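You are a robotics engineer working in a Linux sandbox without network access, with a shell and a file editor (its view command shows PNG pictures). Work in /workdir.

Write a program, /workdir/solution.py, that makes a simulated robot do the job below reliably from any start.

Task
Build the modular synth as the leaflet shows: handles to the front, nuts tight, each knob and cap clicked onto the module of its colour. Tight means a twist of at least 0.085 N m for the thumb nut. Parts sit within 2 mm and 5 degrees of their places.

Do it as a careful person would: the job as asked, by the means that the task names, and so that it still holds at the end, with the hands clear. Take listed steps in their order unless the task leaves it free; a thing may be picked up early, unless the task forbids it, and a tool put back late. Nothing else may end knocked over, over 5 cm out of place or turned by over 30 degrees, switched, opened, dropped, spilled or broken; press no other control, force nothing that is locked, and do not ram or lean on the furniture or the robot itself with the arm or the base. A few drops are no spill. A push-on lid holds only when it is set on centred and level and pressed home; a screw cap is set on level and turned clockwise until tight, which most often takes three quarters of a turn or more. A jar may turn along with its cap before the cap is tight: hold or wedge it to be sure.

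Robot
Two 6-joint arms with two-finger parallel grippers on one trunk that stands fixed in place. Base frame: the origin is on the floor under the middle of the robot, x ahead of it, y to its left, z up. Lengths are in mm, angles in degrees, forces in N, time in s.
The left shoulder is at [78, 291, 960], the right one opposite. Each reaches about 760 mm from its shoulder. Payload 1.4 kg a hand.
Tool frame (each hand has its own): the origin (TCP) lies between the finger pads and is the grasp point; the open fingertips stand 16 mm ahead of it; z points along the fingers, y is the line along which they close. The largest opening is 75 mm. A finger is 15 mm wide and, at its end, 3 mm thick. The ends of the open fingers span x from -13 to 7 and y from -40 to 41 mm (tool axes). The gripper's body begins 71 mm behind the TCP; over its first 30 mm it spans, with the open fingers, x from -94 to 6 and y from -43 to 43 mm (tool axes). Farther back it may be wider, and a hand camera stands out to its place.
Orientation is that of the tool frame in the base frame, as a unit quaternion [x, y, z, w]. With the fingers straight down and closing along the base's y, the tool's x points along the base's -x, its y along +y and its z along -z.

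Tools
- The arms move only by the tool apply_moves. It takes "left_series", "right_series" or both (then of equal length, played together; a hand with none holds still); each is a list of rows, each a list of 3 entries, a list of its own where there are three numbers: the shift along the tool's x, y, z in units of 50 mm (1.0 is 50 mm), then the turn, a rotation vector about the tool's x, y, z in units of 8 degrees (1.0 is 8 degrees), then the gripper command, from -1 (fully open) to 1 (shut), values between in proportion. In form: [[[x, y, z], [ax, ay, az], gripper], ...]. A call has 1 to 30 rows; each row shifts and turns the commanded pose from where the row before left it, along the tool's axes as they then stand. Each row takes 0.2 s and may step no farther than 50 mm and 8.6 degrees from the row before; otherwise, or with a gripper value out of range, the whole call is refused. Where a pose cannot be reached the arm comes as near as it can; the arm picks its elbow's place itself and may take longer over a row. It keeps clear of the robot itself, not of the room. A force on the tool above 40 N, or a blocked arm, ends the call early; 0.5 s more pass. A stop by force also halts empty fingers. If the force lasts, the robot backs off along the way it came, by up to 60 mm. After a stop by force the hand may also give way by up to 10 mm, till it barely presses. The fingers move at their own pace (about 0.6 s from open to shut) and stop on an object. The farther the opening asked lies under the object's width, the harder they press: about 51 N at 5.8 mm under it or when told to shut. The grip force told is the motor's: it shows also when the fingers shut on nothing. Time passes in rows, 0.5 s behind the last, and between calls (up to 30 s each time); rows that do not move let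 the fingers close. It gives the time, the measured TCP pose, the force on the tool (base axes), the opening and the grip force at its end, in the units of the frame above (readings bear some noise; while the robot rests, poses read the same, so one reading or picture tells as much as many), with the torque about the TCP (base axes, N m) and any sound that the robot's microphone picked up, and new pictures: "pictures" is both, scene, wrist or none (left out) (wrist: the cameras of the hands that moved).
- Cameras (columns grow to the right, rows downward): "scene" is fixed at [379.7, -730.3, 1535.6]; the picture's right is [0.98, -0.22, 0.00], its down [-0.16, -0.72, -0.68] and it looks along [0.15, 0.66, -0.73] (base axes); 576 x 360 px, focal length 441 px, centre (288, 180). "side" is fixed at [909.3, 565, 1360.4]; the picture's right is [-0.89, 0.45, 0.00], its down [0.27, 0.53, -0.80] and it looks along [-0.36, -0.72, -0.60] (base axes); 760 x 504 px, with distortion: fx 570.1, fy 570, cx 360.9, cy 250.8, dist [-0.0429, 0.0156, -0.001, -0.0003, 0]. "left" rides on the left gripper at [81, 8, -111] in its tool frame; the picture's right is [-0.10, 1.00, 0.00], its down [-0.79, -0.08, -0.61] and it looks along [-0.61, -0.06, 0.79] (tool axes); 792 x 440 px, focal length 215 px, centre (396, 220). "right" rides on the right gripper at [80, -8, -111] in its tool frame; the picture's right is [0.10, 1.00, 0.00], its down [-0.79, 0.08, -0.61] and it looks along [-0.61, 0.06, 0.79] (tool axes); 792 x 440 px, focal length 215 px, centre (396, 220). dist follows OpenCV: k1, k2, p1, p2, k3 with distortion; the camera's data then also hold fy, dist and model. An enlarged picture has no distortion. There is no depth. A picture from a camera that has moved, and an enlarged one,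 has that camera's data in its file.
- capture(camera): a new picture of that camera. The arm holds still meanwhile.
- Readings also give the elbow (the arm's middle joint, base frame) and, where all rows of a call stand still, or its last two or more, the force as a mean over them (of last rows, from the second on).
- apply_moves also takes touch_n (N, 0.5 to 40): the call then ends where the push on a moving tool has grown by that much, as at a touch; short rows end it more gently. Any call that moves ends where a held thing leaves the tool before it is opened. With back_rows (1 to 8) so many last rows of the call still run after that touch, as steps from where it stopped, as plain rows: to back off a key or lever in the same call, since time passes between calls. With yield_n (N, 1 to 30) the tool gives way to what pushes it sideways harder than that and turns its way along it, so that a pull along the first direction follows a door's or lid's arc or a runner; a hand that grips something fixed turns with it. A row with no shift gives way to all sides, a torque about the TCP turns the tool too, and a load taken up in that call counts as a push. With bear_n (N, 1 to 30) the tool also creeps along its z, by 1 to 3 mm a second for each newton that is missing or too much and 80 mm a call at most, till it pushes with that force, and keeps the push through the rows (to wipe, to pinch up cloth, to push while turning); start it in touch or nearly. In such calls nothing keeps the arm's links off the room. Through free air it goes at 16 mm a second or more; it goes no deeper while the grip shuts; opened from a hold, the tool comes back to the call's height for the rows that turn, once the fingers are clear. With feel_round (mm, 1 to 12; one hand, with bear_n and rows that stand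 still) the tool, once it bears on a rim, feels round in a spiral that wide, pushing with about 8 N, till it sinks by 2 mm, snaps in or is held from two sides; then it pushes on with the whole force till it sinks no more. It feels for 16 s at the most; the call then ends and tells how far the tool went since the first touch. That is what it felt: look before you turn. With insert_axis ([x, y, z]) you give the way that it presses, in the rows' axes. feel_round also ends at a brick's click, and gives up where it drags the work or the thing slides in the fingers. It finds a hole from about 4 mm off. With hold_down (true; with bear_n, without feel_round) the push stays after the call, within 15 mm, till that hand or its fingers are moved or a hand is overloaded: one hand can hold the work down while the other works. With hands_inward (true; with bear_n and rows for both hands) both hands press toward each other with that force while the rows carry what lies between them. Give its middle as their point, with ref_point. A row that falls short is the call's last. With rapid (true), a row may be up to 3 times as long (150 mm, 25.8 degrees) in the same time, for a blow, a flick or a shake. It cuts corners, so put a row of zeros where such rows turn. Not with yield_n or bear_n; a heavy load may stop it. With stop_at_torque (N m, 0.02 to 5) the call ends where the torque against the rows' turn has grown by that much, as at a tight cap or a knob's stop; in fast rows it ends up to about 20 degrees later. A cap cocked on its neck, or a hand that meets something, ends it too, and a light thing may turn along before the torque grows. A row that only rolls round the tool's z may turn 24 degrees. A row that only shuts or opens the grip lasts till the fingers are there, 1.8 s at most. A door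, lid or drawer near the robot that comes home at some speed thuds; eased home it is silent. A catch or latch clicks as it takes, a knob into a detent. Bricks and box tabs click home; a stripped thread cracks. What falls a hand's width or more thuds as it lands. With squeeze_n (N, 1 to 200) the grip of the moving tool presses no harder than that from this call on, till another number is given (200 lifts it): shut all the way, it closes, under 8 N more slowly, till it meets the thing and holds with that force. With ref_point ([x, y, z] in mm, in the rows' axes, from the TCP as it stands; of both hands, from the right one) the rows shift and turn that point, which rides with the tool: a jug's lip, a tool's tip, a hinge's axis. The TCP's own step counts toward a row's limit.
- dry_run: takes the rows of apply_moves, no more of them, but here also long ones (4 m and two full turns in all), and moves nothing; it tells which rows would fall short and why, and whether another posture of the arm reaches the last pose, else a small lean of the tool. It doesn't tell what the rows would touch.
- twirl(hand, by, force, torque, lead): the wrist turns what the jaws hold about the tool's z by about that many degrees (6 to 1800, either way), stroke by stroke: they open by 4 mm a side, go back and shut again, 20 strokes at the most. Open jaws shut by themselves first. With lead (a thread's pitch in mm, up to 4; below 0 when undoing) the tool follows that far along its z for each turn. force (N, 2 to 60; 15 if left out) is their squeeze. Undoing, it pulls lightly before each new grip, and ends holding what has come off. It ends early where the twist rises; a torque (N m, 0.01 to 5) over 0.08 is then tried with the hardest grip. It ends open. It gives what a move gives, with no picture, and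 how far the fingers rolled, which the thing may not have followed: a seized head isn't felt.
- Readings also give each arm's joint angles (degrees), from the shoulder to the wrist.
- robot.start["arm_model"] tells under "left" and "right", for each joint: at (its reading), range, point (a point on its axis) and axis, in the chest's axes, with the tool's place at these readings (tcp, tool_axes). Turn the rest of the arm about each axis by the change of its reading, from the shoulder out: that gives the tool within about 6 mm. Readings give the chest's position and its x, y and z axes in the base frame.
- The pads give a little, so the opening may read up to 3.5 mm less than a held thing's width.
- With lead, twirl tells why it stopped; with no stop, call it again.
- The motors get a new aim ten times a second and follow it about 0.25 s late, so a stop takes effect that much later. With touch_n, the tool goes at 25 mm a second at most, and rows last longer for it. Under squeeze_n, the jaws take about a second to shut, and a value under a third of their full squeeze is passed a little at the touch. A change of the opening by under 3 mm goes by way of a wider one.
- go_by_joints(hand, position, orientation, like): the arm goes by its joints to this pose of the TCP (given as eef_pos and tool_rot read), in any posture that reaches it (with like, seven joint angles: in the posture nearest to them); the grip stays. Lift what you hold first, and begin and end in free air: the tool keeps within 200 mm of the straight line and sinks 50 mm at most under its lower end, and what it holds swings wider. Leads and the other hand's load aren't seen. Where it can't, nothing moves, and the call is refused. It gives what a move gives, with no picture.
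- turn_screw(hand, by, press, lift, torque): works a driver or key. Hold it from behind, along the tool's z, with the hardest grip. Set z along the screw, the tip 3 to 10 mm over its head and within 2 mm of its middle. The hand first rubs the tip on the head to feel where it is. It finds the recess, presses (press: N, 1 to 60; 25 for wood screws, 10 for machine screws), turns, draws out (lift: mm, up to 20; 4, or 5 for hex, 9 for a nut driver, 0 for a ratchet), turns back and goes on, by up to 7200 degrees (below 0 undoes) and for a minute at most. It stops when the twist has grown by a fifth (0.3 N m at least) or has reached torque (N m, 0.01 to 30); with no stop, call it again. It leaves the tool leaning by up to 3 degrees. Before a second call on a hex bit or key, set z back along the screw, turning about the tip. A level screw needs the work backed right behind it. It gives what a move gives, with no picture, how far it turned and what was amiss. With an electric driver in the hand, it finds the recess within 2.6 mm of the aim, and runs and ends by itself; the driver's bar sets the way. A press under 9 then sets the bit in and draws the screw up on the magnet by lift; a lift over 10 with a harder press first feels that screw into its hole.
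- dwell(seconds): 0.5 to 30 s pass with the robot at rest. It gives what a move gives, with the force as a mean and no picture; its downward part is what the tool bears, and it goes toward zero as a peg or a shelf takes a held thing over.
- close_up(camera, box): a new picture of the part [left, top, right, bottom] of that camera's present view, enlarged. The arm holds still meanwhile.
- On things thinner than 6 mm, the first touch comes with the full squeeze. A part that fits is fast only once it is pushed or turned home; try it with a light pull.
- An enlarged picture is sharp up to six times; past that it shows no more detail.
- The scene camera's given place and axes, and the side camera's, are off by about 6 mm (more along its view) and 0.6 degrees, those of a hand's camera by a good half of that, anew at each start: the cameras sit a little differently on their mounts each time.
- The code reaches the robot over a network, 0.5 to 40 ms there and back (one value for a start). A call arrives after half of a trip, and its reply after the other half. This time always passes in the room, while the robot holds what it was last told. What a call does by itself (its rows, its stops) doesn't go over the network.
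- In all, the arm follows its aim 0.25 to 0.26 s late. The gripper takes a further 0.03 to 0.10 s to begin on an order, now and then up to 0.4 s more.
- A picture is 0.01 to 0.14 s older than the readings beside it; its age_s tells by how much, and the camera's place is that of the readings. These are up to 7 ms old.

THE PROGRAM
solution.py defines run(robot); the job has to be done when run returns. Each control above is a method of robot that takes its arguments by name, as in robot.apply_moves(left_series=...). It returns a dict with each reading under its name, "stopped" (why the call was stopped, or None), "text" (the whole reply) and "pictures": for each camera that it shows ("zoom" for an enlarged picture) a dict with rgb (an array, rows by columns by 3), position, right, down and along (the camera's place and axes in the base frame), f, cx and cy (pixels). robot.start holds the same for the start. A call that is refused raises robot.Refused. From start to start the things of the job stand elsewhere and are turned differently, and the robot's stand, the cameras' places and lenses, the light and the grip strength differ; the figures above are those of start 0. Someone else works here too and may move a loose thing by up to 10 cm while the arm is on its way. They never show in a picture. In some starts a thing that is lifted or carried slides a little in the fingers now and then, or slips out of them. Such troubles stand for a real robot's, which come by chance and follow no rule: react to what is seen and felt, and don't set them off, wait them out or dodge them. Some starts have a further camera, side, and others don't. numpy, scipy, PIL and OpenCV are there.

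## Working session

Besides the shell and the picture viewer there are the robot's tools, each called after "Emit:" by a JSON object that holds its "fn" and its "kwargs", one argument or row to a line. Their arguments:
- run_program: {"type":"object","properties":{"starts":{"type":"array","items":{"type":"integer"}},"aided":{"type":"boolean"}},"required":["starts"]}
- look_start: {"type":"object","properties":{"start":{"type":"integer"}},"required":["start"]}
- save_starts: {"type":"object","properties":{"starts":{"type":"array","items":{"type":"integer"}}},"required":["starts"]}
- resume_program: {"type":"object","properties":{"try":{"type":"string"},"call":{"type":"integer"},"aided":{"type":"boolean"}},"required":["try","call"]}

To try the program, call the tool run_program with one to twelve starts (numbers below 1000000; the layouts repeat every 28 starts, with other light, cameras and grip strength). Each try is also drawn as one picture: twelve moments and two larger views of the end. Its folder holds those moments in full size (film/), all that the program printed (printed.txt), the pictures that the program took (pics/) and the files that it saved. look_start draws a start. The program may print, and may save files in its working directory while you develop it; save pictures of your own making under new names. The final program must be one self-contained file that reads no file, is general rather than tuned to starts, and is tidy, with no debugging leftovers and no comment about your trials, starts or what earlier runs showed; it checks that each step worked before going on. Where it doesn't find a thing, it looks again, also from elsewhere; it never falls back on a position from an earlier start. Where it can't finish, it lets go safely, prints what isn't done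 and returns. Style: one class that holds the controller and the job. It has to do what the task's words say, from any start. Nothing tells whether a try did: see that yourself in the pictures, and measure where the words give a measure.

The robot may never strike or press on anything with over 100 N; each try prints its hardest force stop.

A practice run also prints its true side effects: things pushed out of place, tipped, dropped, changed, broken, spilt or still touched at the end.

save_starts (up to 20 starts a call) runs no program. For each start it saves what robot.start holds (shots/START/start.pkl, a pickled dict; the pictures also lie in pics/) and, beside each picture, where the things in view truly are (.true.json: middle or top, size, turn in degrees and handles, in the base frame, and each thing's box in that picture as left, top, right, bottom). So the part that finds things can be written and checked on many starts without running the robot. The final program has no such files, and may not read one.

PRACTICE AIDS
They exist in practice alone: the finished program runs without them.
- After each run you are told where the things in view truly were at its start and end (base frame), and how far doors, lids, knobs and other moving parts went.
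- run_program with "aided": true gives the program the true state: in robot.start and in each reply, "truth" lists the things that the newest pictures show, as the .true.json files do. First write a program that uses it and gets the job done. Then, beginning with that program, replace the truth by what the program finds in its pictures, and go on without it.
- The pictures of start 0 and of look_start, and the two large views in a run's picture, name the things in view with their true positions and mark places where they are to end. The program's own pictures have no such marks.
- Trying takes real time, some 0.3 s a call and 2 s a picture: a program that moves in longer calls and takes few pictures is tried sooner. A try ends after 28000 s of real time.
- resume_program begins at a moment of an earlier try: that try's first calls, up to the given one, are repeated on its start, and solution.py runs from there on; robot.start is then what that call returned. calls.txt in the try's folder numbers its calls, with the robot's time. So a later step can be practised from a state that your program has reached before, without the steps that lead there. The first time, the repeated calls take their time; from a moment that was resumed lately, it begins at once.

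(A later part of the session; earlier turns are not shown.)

```bash
cd /workdir && sed -n 900,1350p solution.py
```

```text
        reach = min(2 + 3 * np.sqrt(np.diag(spread)[:2].max()), most[0])
        turn = min(2 * np.sqrt(guess[:3, 2] @ spread[3:, 3:] @ guess[:3, 2]), most[1])
        stride = 200 / max(thing.shape.size, 15)
        yaws = stride * np.arange(-round(turn / stride), round(turn / stride) + 1)
        parts = [part for part in self.mounted(thing) if not part.kind.small]
        shape = joined([(thing.shape, np.eye(4)), *((part.shape, part.local) for part in parts)])
        blockers = self.blockers(arm, [thing, *parts])
        shown = views or self.views_of(arm, shape, guess, blockers, reach + 1)
        fit = locate(shown, shape, guess, inv(spread), reach, yaws, blockers)
        if reach > 11 and not views and fit.share > 0.3 and shown[0].f < 5 * arm.lens.f:
            shown = self.views_of(arm, shape, fit.pose, blockers, 6)
            fit = refine(shown, shape, fit.pose, guess, inv(spread), blockers, (8, 5, 3, 1.5, 1))
        step, enough = gap(fit.pose, guess), min(0.5 + 0.02 * reach, 0.77) * (0.8 if parts else 1)
        if "knob" in thing.name and thing.kind.righting is None and thing.parent is not self.table:
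            scored(fit, ignored=KNOB_COLOURS)  # its rim hardly shows on a panel of its own colour
        fit.good = fit.share > enough and fit.seen > 30 and step @ inv(spread) @ step < 5 ** 2
        return fit

    def measure(self, arm, thing, views=None):
        fit = self.match(arm, thing, views)
        if fit.good:
            self.believe(arm, thing, fit)
        return fit.good

    def follow(self, arm, thing):
        """Measures a thing that may have moved a little since it was last seen; a mounted module goes with the case."""
        if not thing.kind.small and any(step.done and step.part is thing for step in self.steps):
            thing = self.case
        for doubt in (0.4, 2, 6):
            if thing.parent is arm.tool:
                self.loosen(thing, doubt * SLIP)
            else:
                self.loosen(self.footing(thing), doubt * SLIDE)
                self.loosen(arm.tool, min(doubt / 2, 2) * WOBBLE)
            if self.measure(arm, thing):
                return True
        return False

    def track(self, arm, *things):
        for thing in things:
            if not self.follow(arm, thing) and not (thing.parent.kind and self.find_on_host(arm, thing)):
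                if thing.parent is self.table:
                    thing.parent = self.lost
                raise RuntimeError(f"the {thing.name} is not seen where it was expected")

    def find_on_host(self, arm, part):
        """Measures how a part sits on what bears it. One that isn't fast and isn't seen there counts as gone."""
        self.track(arm, part.parent)
        for doubt in (0, 4):
            self.loosen(part, doubt * LOOSE)
            if self.measure(arm, part):
                return True
        if not any(step.done and step.part is part for step in self.steps):
            self.unseat(part)
            part.parent = None
        return False

    def review_modules(self, arm, last):
        """Measures anew where the mounted modules sit, for they have some play on their studs."""
        for module in sorted(self.mounted(self.case), key=lambda part: part is last):
            if "module" in module.name:
                self.loosen(module, SEATED)
                fit = self.match(arm, module)
                if fit.good and (fit.share > 0.8 or module is last):
                    self.believe(arm, module, fit)

    def unseat(self, part):
        for step in self.steps:
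            if step.part is part:
                step.part = None

    def find_fingers(self, arm):
        """Learns where the camera sits on the hand, from the fingers at three openings."""
        found = 0
        for opening in (70, 40, 14):
            self.jaws(arm, opening)
            arm.tool.shape = shape_of(finger_solids(self.width(arm)), 0.6)
            view = self.close_up(arm, carry(self.seen_from(arm, arm.tool), [[0, 0, -5]]), 6)
            found += self.measure(arm, arm.tool, [view])
        return found > 0

    # ------------------------------------------------------------ moving

    def take(self, reply):
        """Follows the readings; the farther an arm has moved, the less is known of its wobble."""
        self.reading = reply
        self.heard += str(reply.get("heard", ""))
        for arm in self.arms:
            angles = joints_of(inv(arm.foot) @ self.read_pose(arm))
            angles = np.clip(arm.angles, angles - PLAY, angles + PLAY)
            kept = 0.85 * np.exp(-norm(angles - arm.angles) / 40)
            arm.angles, arm.tool.local = angles, nudged(np.eye(4), kept * gap(arm.tool.local, np.eye(4)))
            self.spread[arm.tool.slot] *= kept
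            self.spread[:, arm.tool.slot] *= kept
            self.loosen(arm.tool, WOBBLE * np.sqrt(1 - kept ** 2))

    def width(self, arm):
        return self.reading[arm.hand + "_grip_width"]

    def push(self, arm):
        return self.reading[arm.hand + "_contact_force"][2]

    def twist(self, arm):
        return self.reading[arm.hand + "_torque"][2]

    def angles_for(self, arm, poses, straightest=LOWEST_JOINTS[2]):
        return joints_of(inv(self.where(arm.base)) @ poses, straightest + arm.joints.offsets[2]) - arm.joints.offsets

    def pose_at(self, arm, angles):
        return self.where(arm.base) @ links_of(angles + arm.joints.offsets)[2]

    def send(self, arm, aims, rest=0, **options):
        """Plays rows that take the motors through aims, given as joint angles, and then rows of rest."""
        path = [arm.aim]
        for aim in aims:
            path += list(np.linspace(path[-1], aim, rows_for(path[-1], aim, "rapid" in options) + 1)[1:])
        path += path[-1:] * rest
        for first in range(0, len(path) - 1, 30):
            part = path[first:first + 31]
            steps = [inv(links_of(a)[2]) @ links_of(b)[2] for a, b in zip(part, part[1:])]
            rows = [[(step[:3, 3] / 50).round(9).tolist(), (turn_of(step) / 8).round(9).tolist(), 1 - arm.opening / 37.5]
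                    for step in steps]
            self.take(self.robot.apply_moves(**{arm.hand + "_series": rows}, **options))
            stop = self.reading["stopped"]
            arm.aim = arm.angles if stop else part[-1]
            if stop and "stop_at_torque" in options and "force" not in stop:
                return
            insist(not stop, f"the {arm.hand} arm was stopped: {stop}")

    def move(self, arm, route, pace, rest=1, lead=1.0, wait=0, **options):
        """Takes the tool along a route at so many mm a row; each joint's aim leads it by its dead band."""
        stops, turn = [self.where(arm.tool), *route], 18 if "rapid" in options else 7.6
        poses = np.array([pose for a, b in zip(stops, stops[1:]) for pose in between(a, b, pace, turn)])
        path = np.clip(self.angles_for(arm, poses @ inv(arm.tool.local)), LOWEST_JOINTS - 3, HIGHEST_JOINTS + 3)
        ahead, aims = np.clip(arm.aim - arm.angles, -DEAD_BAND, DEAD_BAND), [arm.aim] * wait
        for angles, step in zip(path, np.diff([arm.angles, *path], axis=0)):
            ahead = ahead + lead * np.minimum(abs(step) / (0.6 * DEAD_BAND), 1) * (np.sign(step) * DEAD_BAND - ahead)
            aims.append(angles + ahead)
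        self.send(arm, aims, rest, **options)
        if self.push(arm) < TOUCH and (arm.opening or arm.held):
            # The motors' true aims drift, but in free air they lie within the dead bands.
            drift = np.clip(arm.aim, arm.angles - DEAD_BAND, arm.angles + DEAD_BAND) - arm.aim
            arm.aim = arm.aim + drift - 0.6 * np.clip(drift, -0.5, 0.5)

    def jaws(self, arm, opening, squeeze=200):
        arm.opening = min(opening, 75)
        self.send(arm, [], rest=1, squeeze_n=squeeze)

    def rise(self, arm, height, pace=5):
        self.move(arm, [up(self.where(arm.tool), height)], pace)

    def travel(self, arm, goal):
        """Takes the tool up, across and down to a goal, with the other arm out of the way."""
        for other in self.arms:
            if other is not arm:
                self.park(other)
        arm.parked = False
        self.cross(arm, goal)

    def cross(self, arm, goal):
        ends = np.array([self.where(arm.tool), goal])
        straightest = np.minimum(self.angles_for(arm, ends)[:, 2], 50)
        terrain = grown(np.maximum(self.terrain(but=arm.held), self.clutter), 12)
        cloud = hand_cloud(round(max(arm.opening, self.width(arm))))
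        if arm.held:
            cloud = np.vstack([cloud, carry(arm.held.local, arm.held.kind.cloud)])
        for height in self.table.local[2, 3] + np.arange(50, 250, 15):
            ends[:, 2, 3] = np.maximum(ends[:, 2, 3], height)
            first, last = np.clip(self.angles_for(arm, ends, straightest), LOWEST_JOINTS, HIGHEST_JOINTS)
            count = 2 * int(norm((last - first) * [1, 1, 1, 0.5, 0.5, 0.5]) / 4.5) + 3
            path = np.array([self.pose_at(arm, angles) for angles in np.linspace(first, last, count)])
            if headroom(terrain, path, cloud).min() > 12:
                break
        self.move(arm, [*path[::2], goal], pace=38)

    def station(self, arm, x, y, z, heading, lean):
        return tool_at((x, y * arm.side, z), heading * arm.side, lean)

    def park(self, arm):
        if not arm.parked:
            self.cross(arm, self.station(arm, *PARKED))
            arm.parked = True

    # ------------------------------------------------------------ finding the things

    def survey(self, least=0, near=None):
        """Looks from one lookout after another till all things are found, and charts the free room."""
        tour = [(arm, self.station(arm, *lookout)) for first in range(0, len(LOOKOUTS), 2)
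                for arm in self.arms[::-1 if first % 4 == 0 else 1] for lookout in LOOKOUTS[first:first + 2]]
        if near is not None:
            tour.sort(key=lambda stop: norm(stop[1][:3, 3] - near))
        for count, (arm, station) in enumerate(tour):
            if count >= least and len(self.known()) == len(self.kit) and self.best_look_at_wall:
                break
            arm.opening = 3
            self.travel(arm, station)
            self.look_around(arm, thorough=near is not None or count >= 6)
        self.chart_room()

    def look_around(self, arm, thorough):
        """Checks the things in view and seeks the missing ones; if thorough, also as they may lie after a fall."""
        view = self.wide_view(arm)
        for thing in sorted(self.known(), key=lambda thing: norm(self.seen_from(arm, thing)[:3, 3])):
            if thing.parent is self.table and not thing.kind.small and self.in_sight(arm, thing):
                if not self.follow(arm, thing):
                    thing.parent = self.lost
        for thing in self.kit[::-1]:
            if not thing.kind.small and self.missing(thing):
                found = any(self.recognise_large(arm, thing, pose) for pose in self.likely_poses(arm, view, thing, 0))
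                if thorough and not found and thing is not self.case:
                    any(self.recognise_askew(arm, thing, pose)
                        for height in (15, 45) for pose in self.likely_poses(arm, view, thing, height))
        if self.placed(self.case) and not self.mounted(self.case):
            self.read_lettering(arm)

        for layer, height in enumerate(LAYERS):
            shades, seen = self.from_above(arm, view, height)
            self.seen_free[layer] |= seen & tinted(shades, "wood")
            if not height:
                self.wood_votes += seen * np.where(tinted(shades, "wood"), 1, -1)
        for spot in self.spots_on_table(arm, view) + (self.spots_on_synth(arm, view) if thorough else []):
            self.recognise_small(arm, spot, view.wood, thorough)

    def wide_view(self, arm):
        """A whole picture, with the part that the hand leaves open and the colour of the table's wood."""
        view = view_of(self.robot.capture(camera=arm.hand)["pictures"][arm.hand])
        rays = np.dstack([(np.dstack(np.meshgrid(*map(np.arange, view.size))) - view.centre) / view.f,
                          np.ones(view.size[::-1])])
        view.open = unblocked(400 * rays.reshape(-1, 3), self.hand_blockers(arm, 2)).reshape(rays.shape[:2])
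        view.wood = 0.0
        shades, seen = self.from_above(arm, view, 0)
        red, green, blue = np.moveaxis(shades, -1, 0)
        view.wood = np.median(shades[seen & (abs(GRID[..., 0] - 520) < 110) & (red > green + 0.1) & (green > blue + 0.1)], 0)
        return view

    def spots_on_table(self, arm, view):
        shades, seen = self.from_above(arm, view, 9)
        halo = disc(30) - np.pad(disc(22), 4)
        on_wood = cv2.filter2D((seen & tinted(shades, "wood")).astype(np.float32), -1, halo / halo.sum()) > 0.45
        return spots_in(shades, seen & on_wood & self.around_camera(arm, 330) & ~grown(self.covered(), 4))

    def spots_on_synth(self, arm, view):
        """The seat of the step at hand, and what else stands out on the panels."""
        shades, seen = self.from_above(arm, view, RAIL_TOP + PANEL + 9)
        panels = seen & self.around_camera(arm, 200) & (self.heights_of(self.known()) > self.table.local[2, 3] + RAIL_TOP)
        seats = [(self.where(step.host) @ step.seat)[:3, 3] * [1, 1, 0] for step in self.steps if not step.done][:1]
        return [spot + (RAIL_TOP + PANEL + 2) * UP for spot in seats + spots_in(shades, panels) if chart_at(panels, spot)]

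    def around_camera(self, arm, radius):
        return norm(GRID[..., :2] - self.where(arm.camera)[:2, 3], axis=2) < radius

    def from_above(self, arm, view, height):
        """The shades in which a view shows the cells at a height, and which cells it shows."""
        points = carry(inv(self.where(arm.camera)) @ up(self.where(self.table), height), GRID)
        places = pixels(view, points)
        seen = in_view(view, points) & (sample(view.open.astype(np.float32), places) > 0.99)
        return np.log(sample(view.rgb, places).astype(np.float32) + 12) - view.wood, seen

    def in_sight(self, arm, thing):
        points = carry(self.seen_from(arm, thing), thing.kind.cloud)
        shown = in_view(arm.lens, points) & unblocked(points, self.hand_blockers(arm, 2))
        return shown.mean() > 0.7 and norm(points.mean(0)) < 560

    def covered(self, but=None):
        return self.heights_of(self.known(but)) > self.table.local[2, 3] + 1.2

    def likely_poses(self, arm, view, thing, height):
        """Where patches of colour suggest that a thing stands, by its own face or those of the large parts on it."""
        for marker, local in [(part, part.local) for part in self.mounted(thing)[:3][::-1]] + [(thing, np.eye(4))]:
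            shades, seen = self.from_above(arm, view, height + local[2, 3] + marker.kind.face[2])
            for pose in patches_in(np.where(seen, tinted(shades, marker.kind.tint), 0.4), *marker.kind.face[:2]):
                turn = 180 * (abs(wrap(yaw_of(pose) - yaw_of(thing.local @ local))) > 90)
                yield pose @ level(z=height, yaw=turn) @ inv(level(*local[:2, 3], 0, yaw_of(local)))

    def recognise_large(self, arm, thing, pose):
        """Checks a close-up for the thing at about this pose, and for a module either way round."""
        fits, before = [], (thing.parent, thing.local)
        for turn in (0, 180) if "module" in thing.name else (0,):
            self.attach(thing, self.table, pose @ level(yaw=turn), ANYWHERE)
            if self.in_sight(arm, thing):
                fits.append((thing.local, self.match(arm, thing, most=(thing.shape.size / 5, 4))))
        fits.sort(key=lambda pair: -pair[1].share)
        shares = [fit.share for _, fit in fits] + [0]
        if fits and fits[0][1].good and shares[0] > shares[1] + 0.08:
            self.attach(thing, self.table, fits[0][0], ANYWHERE)
            self.believe(arm, thing, fits[0][1])
        else:
            self.attach(thing, *before, np.zeros(6))
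        return self.placed(thing)

    def recognise_askew(self, arm, thing, pose):
        """Checks a close-up for a large part that lies on other things, near a pose but at any tilt."""
        before = thing.parent, thing.local
        self.attach(thing, self.table, pose, np.full(6, 30))
        if self.in_sight(arm, thing):
            guess, _, spread = self.expect(arm, thing)
            view, blockers = self.close_up(arm, carry(guess, thing.shape.corners), 35), self.blockers(arm, [thing])
            found = locate_askew(view, thing.shape, guess, inv(spread), blockers[:3], blockers)
            self.attach(thing, self.table, inv(self.seen_from(arm, self.table)) @ found, np.full(6, 2.5))
            fit = self.match(arm, thing)
            if fit.good and fit.share > 0.7 and fit.seen > 200:
                self.attach(thing, self.table, inv(self.seen_from(arm, self.table)) @ fit.pose, np.full(6, 8))
                self.believe(arm, thing, fit)
                return True
        self.attach(thing, *before, np.zeros(6))
        return False

    def read_lettering(self, arm):
        """Turns the case's frame round if need be: of its two long walls only the front one bears lettering."""
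        for turn in (0, 180):
            wall = self.seen_from(arm, self.case) @ level(yaw=turn)
            points = carry(wall, LETTERING)
            sharpness = arm.lens.f * wall[:3, 0] @ points[0] / norm(points[0]) ** 2
            shown = in_view(arm.lens, points) & unblocked(points, self.blockers(arm, [self.case]))
            if sharpness > max(0.12, self.best_look_at_wall) and shown.all():
                self.best_look_at_wall = sharpness
                view = self.close_up(arm, points, 4)
                dark, bright = np.percentile(sample(view.smooth, pixels(view, points)[None]).mean(-1), [15, 90])
                if (bright + 12 > 1.5 * (dark + 12)) != (turn == 0):
                    self.attach(self.case, self.table, self.case.local @ level(yaw=180), [2, 2, 0.2, 0.1, 0.1, 1])
                    self.measure(arm, self.case)
                return

    def recognise_small(self, arm, spot, wood, thorough):
        """Checks a close-up of a spot for each small part that is still missing; if thorough, in any posture."""
        missing = {thing.name: thing for thing in self.kit if thing.kind.small and self.missing(thing)}
        ground = self.seen_from(arm, self.table) @ frame(spot)
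        others = [(thing.shape, self.seen_from(arm, thing), 3 * thing.kind.small) for thing in self.known()]
        if not missing or not unblocked(carry(ground, [(13 if spot[2] else 9) * UP]), others).all():
            return
        view = self.close_up(arm, carry(ground, [9 * UP]), 25)
        if thorough and not in_view(view, carry(ground, KINDS["cap"].shape.corners)).all():
            return
        shades = np.log(view.smooth + 12)
        around = sample(shades, pixels(view, carry(ground, np.c_[ring(0, 0, 32, 90), np.zeros(90)]))[None])
        shades -= wood if spot[2] else np.median(around, 1)
        fits = []
        for thing in missing.values():
            kinds = [kind for kind in [KINDS[thing.name], *TIPPED[thing.name] * thorough]
                     if tint_share(view, shades, kind, ground) > 0.15]
            for kind, yaw in [(kind, yaw) for kind in kinds for yaw in range(0, 360 // len(kind.spins), 90)]:
                self.suppose(thing, kind, level(*spot, yaw))
                fit = self.match(arm, thing, [view], most=(9, 0 if kind.round else 45))
                fit.thing, fit.kind, fit.axis = thing, kind, (self.where(arm.camera) @ fit.pose)[:3, :3] @ kind.axis
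                if (fit.good and fit.share > (0.84 if spot[2] else 0.72) and tint_share(view, shades, kind, fit.pose) > 0.45
                        and unblocked(carry(fit.pose, top_rim(kind)), others).mean() > 0.6):
                    fits.append(fit)
            thing.parent = None
        if fits:
            best = max(fits, key=lambda fit: fit.share + 0.06 * fit.axis @ fit.thing.axis)  # likeliest as it was left
            pose = inv(self.seen_from(arm, self.table)) @ best.pose
            self.suppose(best.thing, best.kind, level(*pose[:2, 3], spot[2], yaw_of(pose)))
            self.believe(arm, best.thing, best)

    def suppose(self, thing, kind, pose):
        """Takes a small part to lie in a posture somewhere near a pose, on the table or higher up on the synth."""
        thing.kind, thing.shape = kind, kind.shape
        self.attach(thing, self.table, pose, ANYWHERE)
        if pose[2, 3]:
            self.hand_over(thing, self.case, ANYWHERE + 2 * LOOSE)

    def chart_room(self):
        """Charts the table's top, its bare part, and how high what else stands on it may be."""
        self.top = behind_edge(np.sign(self.wood_votes))
        self.seen_free[0] |= grown(self.covered(), 8)
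        self.bare = self.top & ~without_specks(~self.seen_free[0], 2)
        heights = np.append(LAYERS, 220)[np.cumprod(~self.seen_free, 0).sum(0)] * ~self.bare * ~grown(~self.top, 6)
        self.clutter = (self.table.local[2, 3] + without_specks(heights, 4)).astype(np.float32)

    # ------------------------------------------------------------ planning

    def heights_of(self, things):
        """The heights of the table, of some things on it and of the robot's trunk."""
        heights = TRUNK + np.float32(self.table.local[2, 3])
        solids = [solid for thing in things for solid in moved(thing.shape.solids, self.where(thing))]
        for solid in sorted(solids, key=lambda solid: solid.corners[:, 2].max()):
            fill(heights, solid.corners, solid.corners[:, 2].max())
        return heights

    def terrain(self, but=None):
        return self.heights_of(thing for thing in self.kit if thing.parent and thing is not but)

    def strain(self, arm, tools):
        """How badly tool poses suit fine work: for a leaning hand, a stretched arm, or an earlier setback there."""
        strain = ((np.degrees(np.arccos(np.clip(-tools[..., 2, 2], -1, 1))) - 11) / 12) ** 2
        for height in (45, 0):
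            angles = self.angles_for(arm, up(tools.reshape(-1, 4, 4), height)).reshape(*strain.shape, 6)
            strain = np.where(((angles > LOWEST_JOINTS + 2) & (angles < HIGHEST_JOINTS - 2)).all(-1), strain, np.inf)
        for apart in (tools - pose for pose in self.setbacks):
            strain += 5 * (norm(apart[..., :2, 3], axis=-1) < 20) * (norm(apart[..., :3, :3], axis=(-2, -1)) < 0.5)
        return strain + (np.maximum(60 - angles[..., 2], 0) / 9) ** 2 + (angles[..., 5] / 130) ** 2

    def crowding(self, tools, strain, width, terrain):
        """Adds to the strain of tool poses for what the open hand comes close to."""
        cloud, reached = hand_cloud(round(width + SPARE)), np.isfinite(strain)
        tips = cloud[cloud[:, 2] > -50]
        roomy = grown(np.maximum(terrain, self.clutter), 8)
        close = np.minimum(headroom(roomy, tools[reached], tips), headroom(roomy, tools[reached], cloud[cloud[:, 2] <= -50]) - 12)
        costs = strain.copy()
        costs[reached] += np.where(headroom(terrain, tools[reached], cloud) < -1.5, np.inf, np.clip(-close / 5, 0, 12))
        return costs

    def grip_costs(self, thing, poses, care, terrain=None):
        """The cost of holding a thing at poses, by pose, spin of the thing, arm and grip."""
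        tools = poses[:, None, None] @ thing.kind.spins[:, None] @ np.array([grip.pose for grip in thing.kind.grips])
        widths = np.array([grip.width for grip in thing.kind.grips])
        costs = [care * self.strain(arm, tools) for arm in self.arms]
        if terrain is not None:
            for cost, width in product(costs, set(widths)):
                cost[..., widths == width] = self.crowding(tools[:, :, widths == width], cost[..., widths == width], width, terrain)
        return np.stack(costs, 2)

    def free_rests(self, thing, taken):
        """Poses at which a thing could stand on the bare table, clear of the cells that are taken."""
        free = self.bare & ~grown(~self.top, 12) & ~taken
        room = CELL * cv2.distanceTransform(free.astype(np.uint8), cv2.DIST_L2, 5)
        places = GRID[::6, ::6][((room > 18) & (GRID[..., 0] < 650) & (abs(GRID[..., 1]) < 420))[::6, ::6]]
        turns = [level(yaw=yaw) for yaw in range(0, 360 // len(thing.kind.spins), 15)]
        rests = np.tile(turns, (len(places), 1, 1))
        rests[:, :3, 3] = np.repeat(places, len(turns), 0) + self.table.local[:3, 3]
        rests = rests[chart_at(room, carry(rests, thing.kind.cloud[thing.kind.cloud[:, 2] < 1])).min(1) > 10]
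        return self.chance.permutation(rests)[:40000 // len(thing.kind.grips) // len(thing.kind.spins)]

    def righting_rests(self, thing):
        """Poses from which a tipped part, when let go, settles a quarter turn nearer to upright."""
        rests = (self.free_rests(thing, grown(self.covered(but=thing), 15))[:, None] @ thing.kind.spins).reshape(-1, 4, 4)
        return self.chance.permutation(rests)[:200] @ thing.kind.righting

    def plan(self, thing, seat, regrip=REGRIP, direct=True):
        """The next leg of the cheapest way to a seat: its cost, arm and grip, and a rest if it ends on the table.

        For a part that has tipped over, the way ends where it is given a quarter turn towards upright.
        """
        terrain = self.terrain(but=thing)
        taking = self.grip_costs(thing, self.where(thing)[None], 0.3, terrain)[0]
        goals = seat[None] if thing.kind.righting is None else self.righting_rests(thing)
        care = 1.0 if thing.kind.round or thing.kind.righting is not None else 1.4
        fitting = self.grip_costs(thing, goals, care, terrain if direct else None).min((0, 1), initial=np.inf)
        costs, rests = (taking + fitting + (0 if direct else np.inf))[None], [None]
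        if costs.min() > regrip + 1:
            poses = self.free_rests(thing, self.lane | self.covered(but=thing))
            terrain = np.maximum(terrain, self.lane * np.float32(self.table.local[2, 3] + RAIL_TOP))
            detours = sum(norm((poses - end)[:, :2, 3], axis=1) for end in (self.where(thing), seat)) / 1000
            resting, onward = self.grip_costs(thing, poses, 0.3, terrain).min(1) + detours[:, None, None], fitting
            for _ in range(3):
                by_rest = resting + regrip + (resting + onward).min((1, 2), keepdims=True)
                onward = np.minimum(fitting, by_rest.min(0, initial=np.inf))
            costs, rests = np.concatenate([costs, taking + by_rest[:, None]]), [None, *poses]
        rest, spin, arm, grip = np.unravel_index(costs.argmin(), costs.shape)
        grip = thing.kind.grips[grip]
        return Record(cost=costs.min(), thing=thing, arm=self.arms[arm], rest=rests[rest],
```

```bash
cd /workdir && sed -n 1350,1800p solution.py
```

```text
        return Record(cost=costs.min(), thing=thing, arm=self.arms[arm], rest=rests[rest],
                      grip=Record(pose=thing.kind.spins[spin] @ grip.pose, width=grip.width))

    def best_of(self, arm, poses):
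        """Of poses for the held thing, in any of its spins, the one that suits the arm best, if any does."""
        poses = (poses[:, None] @ arm.held.kind.spins).reshape(-1, 4, 4)
        tools = poses @ inv(arm.held.local)
        costs = self.crowding(up(tools, 3), self.strain(arm, tools), self.width(arm) - 8, self.terrain(but=arm.held))
        insist(np.isfinite(costs).any(), f"the {arm.held.name} can't be brought to its place as it is held")
        return poses[costs.argmin()]

    def lane_to(self, place):
        corners = np.vstack([carry(pose, self.case.shape.corners) for pose in (self.where(self.case), place)])
        return grown(footprint(corners), 8) | grown(footprint(carry(place, self.case.shape.corners)), 22)

    def standing_in(self, cells):
        return [thing for thing in self.known(self.case) if thing.parent is self.table
                and cells[footprint(carry(self.where(thing), thing.shape.corners))].any()]

    def seat_in_case(self, step):
        return step.seat if step.host is self.case else self.step_for(step.host).seat @ step.seat

    def step_for(self, thing):
        return next(step for step in self.steps if step.name == thing.name)

    def plan_case(self):
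        """Where the case is best worked on, for as little clearing as can be, and how to slide it there."""
        now = self.where(self.case)
        places = np.array([frame((x, y, now[2, 3]), now[:3, :3]) for x in range(390, 600, 8) for y in range(-200, 201, 20)])
        footing = ~grown(~self.top, 8) & ~without_specks(self.top & ~self.bare, 10)
        places = np.array([now, *places[chart_at(footing, carry(places, self.case.kind.cloud)).all(1)]])
        costs = np.zeros(len(places))
        for step in self.steps:
            if not step.done:
                fitting = self.grip_costs(self.named(step.name)[0], places @ self.seat_in_case(step), 1.0).min((1, 3))
                costs += np.minimum(fitting, fitting.min(1, keepdims=True) + REGRIP).mean(1).clip(0, 100)
        plans = [Record(cost=costs[0] - REGRIP, place=now, arm=None)]
        for index in 1 + np.argsort(costs[1:])[:0 if len(self.mounted(self.case)) > 1 else 40]:
            sliding = self.grip_costs(self.case, np.array([now, places[index]]), 0.3).sum(0)[0]
            arm, grip = np.unravel_index(sliding.argmin(), sliding.shape)
            clearing = sum(REGRIP * (1 if thing.kind.small else 2) for thing in self.standing_in(self.lane_to(places[index])))
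            plans.append(Record(cost=costs[index] + sliding.min() + clearing, place=places[index], arm=self.arms[arm],
                                grip=self.case.kind.grips[grip]))
        return min(plans, key=lambda plan: plan.cost)

    def plan_strokes(self, nut):
        """The arm and the run of grips, each one spin further clockwise, with which to turn a nut."""
        costs = self.grip_costs(nut, self.where(nut)[None], 1.0, self.terrain(but=nut))[0]
        worst = np.maximum.accumulate([np.roll(costs, -k, 0) for k in range(11)])[2:]
        worst += 40 / np.arange(2, 11).reshape(-1, 1, 1, 1)
        insist(np.isfinite(worst).any(), "no hand can turn the nut where it is")
        length, first, arm, grip = np.unravel_index(worst.argmin(), worst.shape)
        return self.arms[arm], np.roll(nut.kind.spins, -first, 0)[:length + 3] @ nut.kind.grips[grip].pose

    # ------------------------------------------------------------ handling

    def hover(self, arm, thing, tool, height, within):
        """Steers by sight to a height over a tool pose that is given in a thing's frame."""
        for count in range(10):
            self.move(arm, [up(self.where(thing) @ tool, height)], pace=6, lead=0.7 if count else 1)
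            insist(self.push(arm) < 3 * TOUCH, f"something is in the way to the {thing.name}")
            self.track(arm, thing)
            miss = gap(up(self.where(thing) @ tool, height), self.where(arm.tool))
            if max(norm(miss[:2]) / within, abs(miss[2]) / (2.2 + 0.08 * height)) < np.clip(count / 2.5, 1, 2):
                return
        raise RuntimeError(f"the hand doesn't get to the {thing.name}")

    def lower(self, arm, goal, height):
        """Steps down from a height over a goal till something bears the tool; tells the height that it got to."""
        while True:
            self.move(arm, [up(goal, height)], pace=2, rest=0)
            reached = self.where(arm.tool)[2, 3] - goal[2, 3]
            if self.push(arm) > TOUCH + 2 * (reached > 1.5) or height < -7:
                return reached
            height -= 1.5 if self.push(arm) > TOUCH - 1 else 3

    def press(self, arm, force):
        self.send(arm, np.linspace(arm.aim, arm.angles + force * lead_to_press(arm.angles), 4)[1:], rest=1)

    def ease_off(self, arm):
        self.send(arm, [arm.angles])

    def straddle(self, arm, thing, grip):
        """Brings the open fingers round a thing."""
        arm.opening = grip.width + SPARE
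        self.travel(arm, up(self.where(thing) @ grip.pose, 42))
        self.loosen(self.footing(thing), 1.5 * SLIDE)
        self.track(arm, thing)
        self.hover(arm, thing, grip.pose, 17, within=2.5)
        self.hover(arm, thing, grip.pose, 1, within=1.8)

    def grasp(self, arm, thing, grip):
        self.straddle(arm, thing, grip)
        self.jaws(arm, 0)
        insist(-4 < self.width(arm) - grip.width < 3, f"the fingers didn't close on the {thing.name}")
        self.hand_over(thing, arm.tool, [0.7, 2, 0.7, 1, 1, 2])

    def lift(self, arm, height):
        """Lifts the held thing; one that turns out to be fast on the synth is left there."""
        thing, start = arm.held, self.where(arm.tool)
        self.rise(arm, height)
        if self.push(arm) < -2 * TOUCH:
            self.move(arm, [start], pace=3)
            self.hand_over(thing, self.case, LOOSE)
            self.let_go(arm)
            self.find_on_host(arm, thing)
            raise RuntimeError(f"the {thing.name} is fast")

    def pick(self, plan):
        self.grasp(plan.arm, plan.thing, plan.grip)
        plan.arm.held = plan.thing
        self.lift(plan.arm, 14)
        self.track(plan.arm, plan.thing)

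    def let_go(self, arm, height=28):
        """Opens the hand and lifts it clear."""
        self.ease_off(arm)
        arm.held = None
        self.jaws(arm, self.width(arm) + 7)
        self.rise(arm, height - 10, pace=4)
        arm.opening = min(arm.opening + 20, 75)
        self.rise(arm, 10)

    def leave_on_table(self, arm, thing):
        pose = self.where(thing)
        thing.axis = pose[:3, :3] @ thing.kind.axis
        self.attach(thing, self.table, level(*pose[:2, 3], 0, yaw_of(pose)), [2, 2, 0.2, 0.1, 0.1, 2])
        self.let_go(arm)

    def set_down(self, arm, rests):
        """Stands the held thing on the table, at the best of some rests."""
        thing = arm.held
        rest = self.best_of(arm, rests)
        self.travel(arm, up(rest @ inv(thing.local), 25))
        height = 4 if self.follow(arm, thing) else 20
        self.move(arm, [up(rest @ inv(thing.local), height + 4)], pace=6, rest=0)
        if self.lower(arm, rest @ inv(thing.local), height - 3) > height + 3:
            self.bare &= ~grown(footprint(carry(rest, thing.shape.corners)), 10)
            raise RuntimeError(f"something lies where the {thing.name} was to be set down")
        self.leave_on_table(arm, thing)

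    def shift(self, plan):
        self.pick(plan)
        self.set_down(plan.arm, plan.rest[None])
        self.track(plan.arm, plan.thing)

    def stand_up(self, plan):
        """Gives a part that has tipped over a quarter turn towards upright, and looks how it has settled."""
        self.pick(plan)
        self.set_down(plan.arm, self.righting_rests(plan.thing))
        plan.thing.parent = self.lost
        self.survey(least=1, near=self.where(plan.thing)[:3, 3])

    def spare(self, name):
        return [part for part in self.named(name) if self.placed(part) and all(part is not step.part for step in self.steps)]

    def fetch(self, step):
        """Gets a part for a step into a hand that can fit it, by way of the table if need be; tells the arm."""
        for count in range(9):
            parts, seat = self.spare(step.name), self.where(step.host) @ step.seat
            parts = [part for part in parts if part.parent.kind] or parts  # one that lies on the synth may be in the way
            insist(parts, f"no {step.name} is found")
            plan = min((self.plan(part, seat, REGRIP * 1.5 ** count) for part in parts), key=lambda plan: plan.cost)
            insist(np.isfinite(plan.cost), f"no hand can bring the {step.name} to its seat")
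            if plan.rest is not None:
                self.shift(plan)
            elif plan.thing.kind.righting is not None:
                self.stand_up(plan)
            else:
                self.pick(plan)
                return plan.arm
        raise RuntimeError(f"no good grip on the {step.name} is found")

    def misfit(self, part, step):
        """How far a part is beside its seat, and how far above it, at its worst end."""
        pose = inv(self.where(step.host) @ step.seat) @ self.where(part)
        pose = min(pose @ part.kind.spins, key=lambda pose: abs(yaw_of(pose)))
        ends = np.outer([-0.45, 0.45], np.diag(part.kind.face)[np.argmax(part.kind.face)]) * (not part.kind.round)
        offsets = carry(pose, ends) - ends
        return np.array([norm(offsets[:, :2], axis=1).max(), offsets[:, 2].max()])

    def on_seat(self, part, step):
        """Whether a part has gone onto its pins, stud or shaft, though perhaps not all the way."""
        beside, above = self.misfit(part, step)
        if part.kind.small:
            return beside < 4.5 and above < (5.7 if part.parent.name == "tool" else 7.5)
        return beside < 2.2 and above < 4.3

    def insert(self, arm, step):
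        """Lowers the held part onto its seat. Where it lands on a rim, it is lifted and aimed anew."""
        part, host, entry = arm.held, step.host, arm.held.kind.entry
        seat = inv(self.where(host)) @ self.best_of(arm, (self.where(host) @ step.seat)[None])
        self.travel(arm, up(self.where(host) @ seat @ inv(part.local), 32 if part.kind.small else 48))
        self.loosen(self.case, SLIDE)
        self.track(arm, host, part)
        self.review_modules(arm, last=host)
        bias = np.zeros(3)
        for count in range(8):
            if not part.kind.small and not count:
                self.hover(arm, host, seat @ inv(part.local), entry + 24, within=2.5)
            self.hover(arm, host, seat @ inv(part.local), entry + 5, within=1.0)
            self.track(arm, part)
            goal = frame(bias) @ self.where(host) @ seat @ inv(part.local)
            self.lower(arm, goal, entry - 1)
            if host is not self.case:
                self.ease_off(arm)  # a snap would go unheard while pictures are taken
            if not self.snapped():
                self.track(arm, host, part)
            if self.snapped() or self.on_seat(part, step):
                step.part, arm.held = part, None
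                return self.attach(part, host, seat, SEATED) if self.snapped() else self.hand_over(part, host, LOOSE)
            miss = gap(self.where(part), self.where(host) @ seat)[:2]
            bias[:2] = np.clip(0.7 * bias[:2] - 0.5 * miss + self.chance.normal(0, 0.08 * count, 2), -2, 2)
            self.lift(arm, 8)
            self.move(arm, [up(goal, entry + 14)], pace=3)
            self.loosen(arm.joints, np.full(6, 0.1 * count))
            self.track(arm, host, part)
        raise RuntimeError(f"the {part.name} doesn't go onto its seat")

    def snapped(self):
        return self.heard.rfind("snap") > self.heard.rfind("pop")

    def start_thread(self, arm, nut):
        """Turns a nut that has just been set on its stud as far as the arm can follow."""
        place = self.where(nut)
        tools = up(place, -1.5) @ nut.kind.spins[1:9] @ inv(place) @ self.where(arm.tool)
        costs = self.crowding(tools, self.strain(arm, tools), 7, self.terrain(but=nut))
        count = np.cumprod(costs < 25).sum()
        if count:
            self.move(arm, tools[:count], pace=10)

    def stroke(self, arm, tools):
        """Spins a nut through tool poses, or till it resists; tells the twist that it took to run freely, if it did."""
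        arm.opening = 0
        self.move(arm, tools[1:], pace=10, wait=1, squeeze_n=28, rapid=True, stop_at_torque=1.5 * TIGHT)
        friction = None if self.reading["stopped"] else self.twist(arm)
        self.wind_back(arm, tools)
        return friction

    def last_stroke(self, arm, tools, twist, squeeze):
        """Turns a nut in small steps till it bears a twist, and lets go under that load; tells whether it bore it.

        A stop by torque won't do for this: the hand then springs back, and may take the nut along.
        """
        self.jaws(arm, 0, squeeze)
        for tool in [tool for start, end in zip(tools, tools[1:]) for tool in between(start, end, 10, 3.1)]:
            self.move(arm, [tool], pace=10, rest=0)
            if borne := self.twist(arm) > twist:
                break
        self.jaws(arm, 26)
        self.wind_back(arm, tools)
        return borne

    def wind_back(self, arm, tools):
        reached = norm(turn_of(inv(self.where(arm.tool)) @ tools[1:]), axis=1).argmin()
        arm.opening = 26
        self.move(arm, tools[reached::-1], pace=10, rest=0, wait=1, squeeze_n=200, rapid=True)

    def tighten(self, step):
        """Turns a nut, stroke by stroke, till it is down and bears well over the twist asked for; tells the arm."""
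        nut = step.part
        arm, grips = self.plan_strokes(nut)
        self.straddle(arm, nut, Record(pose=grips[0], width=nut.kind.face[0]))
        self.inspect(arm, step)
        frictions, squeeze = [0.1], 36
        for _ in range(11 * len(nut.kind.spins) // (len(grips) - 1)):
            friction = self.stroke(arm, self.where(nut) @ grips)
            self.loosen(nut, [0, 0, 0.5, 0, 0, 0])
            self.track(arm, nut)
            if friction is not None and friction < np.median(frictions) + TIGHT:
                frictions.append(friction)
                continue
            self.hover(arm, nut, grips[0], 0, within=1.8)
            if self.last_stroke(arm, self.where(nut) @ grips, np.median(frictions) + 2 * TIGHT, squeeze):
                return arm
            squeeze += 4
            self.track(arm, nut)
        raise RuntimeError("the nut doesn't get tight")

    # ------------------------------------------------------------ the steps

    def get_ready(self):
        for arm in self.arms:
            for lookout in LOOKOUTS:
                self.travel(arm, self.station(arm, *lookout))
                if self.find_fingers(arm):
                    break
        self.survey(least=4)

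    def stow(self, thing, place):
        """Moves a thing out of the lane, to where it will be handy once the case stands at its place."""
        seat = min((place @ self.seat_in_case(step) for step in self.steps if step.name == thing.name),
                   key=lambda seat: norm(seat[:3, 3] - self.where(thing)[:3, 3]))
        plan = self.plan(thing, seat, direct=False)
        insist(np.isfinite(plan.cost), f"there is no room for the {thing.name}")
        self.shift(plan)

    def place_case(self):
        """Slides the case to where the hands can work on it, after clearing its way."""
        insist(self.placed(self.case), "the case is not found")
        plan, self.bench = self.plan_case(), self.where(self.case)
        if plan.arm:
            self.lane = self.lane_to(plan.place)
            for thing in sorted(self.standing_in(self.lane), key=lambda thing: -thing.shape.size):
                self.stow(thing, plan.place)
            self.grasp(plan.arm, self.case, plan.grip)
            self.track(plan.arm, self.case)
            way = (plan.place - self.where(self.case))[:2, 3]
            way *= 1 + 20 / norm(way)  # the wrist gives way by so much
            self.move(plan.arm, [level(*way, 0.5) @ self.where(plan.arm.tool)], pace=6)
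            self.follow(plan.arm, self.case)
            self.leave_on_table(plan.arm, self.case)
            self.lane = TRUNK < 0
            self.track(plan.arm, self.case)
            self.bench = self.where(self.case)

    def mount(self, step):
        """Puts a part on its seat, makes it fast there and checks that it sits right."""
        if not self.placed(self.case) or norm(gap(self.where(self.case), self.bench)[:3]) > 35:
            self.place_case()
        for part in self.spare(step.name):
            if not step.part and part.kind.righting is None and self.on_seat(part, step):
                step.part = part
                self.hand_over(part, step.host, 3 * LOOSE)
        self.heard, holder = "", None
        if not step.part:
            holder = self.fetch(step)
            self.insert(holder, step)
        if step.host is not self.case:
            self.click_on(holder, step)
        elif step.name == "nut":
            self.screw_down(holder, step)
        else:
            self.settle(holder, step)
        step.done = True

    def click_on(self, arm, step):
        """Presses a knob or a cap, harder and harder, till it snaps home."""
        if not arm:
            arm = self.take_again(step.part)
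            self.press(arm, -18)  # it can only snap if it isn't home yet
        for force in (10, 14, 19, 25, 31):
            if not self.snapped():
                self.press(arm, force)
        self.let_go(arm)
        if not self.snapped():
            self.inspect(arm, step)
            raise RuntimeError(f"the {step.name} hasn't clicked")

    def screw_down(self, arm, step):
        if arm:
            self.start_thread(arm, step.part)
            self.let_go(arm)
        arm = self.tighten(step)
        self.let_go(arm)
        insist(self.inspect(arm, step) < 2, "the nut is not down")

    def settle(self, arm, step):
        """Sees to it that a large part lies flat on its seat; one that rests on its neighbour's edge is slid off it."""
        part = step.part
        for _ in range(3):
            if not arm:
                arm = self.take_again(part)
                downhill = self.where(step.host)[:3, :2] @ part.local[:2, 2]
                self.rise(arm, 1.5)
                self.lower(arm, frame(2.5 * downhill / max(norm(downhill), FLAT)) @ self.where(arm.tool), 0)
            self.let_go(arm)
            above, arm = self.inspect(arm, step), None
            if above < 2 and norm(part.local[:2, 2]) < FLAT:
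                return self.attach(part, step.host, level(*part.local[:2, 3], step.seat[2, 3], yaw_of(part.local)), SEATED)
        if above > 2.8:
            self.unseat(part)
            raise RuntimeError(f"the {step.name} is not home")

    def take_again(self, part):
        """Grips a part that is on its seat; tells the arm."""
        plan = self.plan(part, self.where(part), regrip=np.inf)
        insist(np.isfinite(plan.cost), f"no hand reaches the {part.name}")
        self.straddle(plan.arm, part, plan.grip)
        self.jaws(plan.arm, 0)
        return plan.arm

    def inspect(self, arm, step):
        """Looks whether a step's part is on its seat, twice as the arm may still creep; tells how far it is from home."""
        part = step.part
        for _ in range(2):
            if part.parent and self.find_on_host(arm, part) and self.on_seat(part, step):
                return self.misfit(part, step)[1]
        self.unseat(part)
        raise RuntimeError(f"the {part.name} is not on its seat")

    def empty_hands(self):
        for arm in self.arms:
            if arm.held and self.width(arm) > 5:
                self.lift(arm, 15)
                self.set_down(arm, self.free_rests(arm.held, self.covered(but=arm.held)))
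            elif self.case.parent is arm.tool:
                self.leave_on_table(arm, self.case)
            elif not arm.parked:
                if arm.held:
                    arm.held.parent = None
                self.let_go(arm)

    def recover(self):
        self.lane = TRUNK < 0
        busy = min(self.arms, key=lambda arm: arm.parked)
        self.setbacks.append(self.where(busy.tool))
        self.loosen(busy.base, [2, 2, 2, 0.1, 0.1, 0.1])
        self.loosen(busy.joints, np.full(6, 0.3))
        self.empty_hands()
        self.survey(least=1, near=self.setbacks[-1][:3, 3])

    def attempt(self, action, *arguments):
        """Does a step; after a setback it takes stock and tries again. Tells whether the step is done."""
        for count in range(7):
            try:
                if count:
                    self.recover()
                action(*arguments)
                return True
            except Exception as trouble:
                print(f"Setback: {trouble}.")
        return False

    def withdraw(self):
        self.empty_hands()
        for arm in self.arms:
            self.park(arm)

    def build(self):
        if self.attempt(self.get_ready):
            self.attempt(self.place_case)
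            all(step.done or self.attempt(self.mount, step) for step in self.steps)
        self.attempt(self.withdraw)
        left = [step.name for step in self.steps if not step.done]
        print("Not done: " + ", ".join(left) if left else "The synth is built.")


def run(robot):
    SynthBuilder(robot).build()
```

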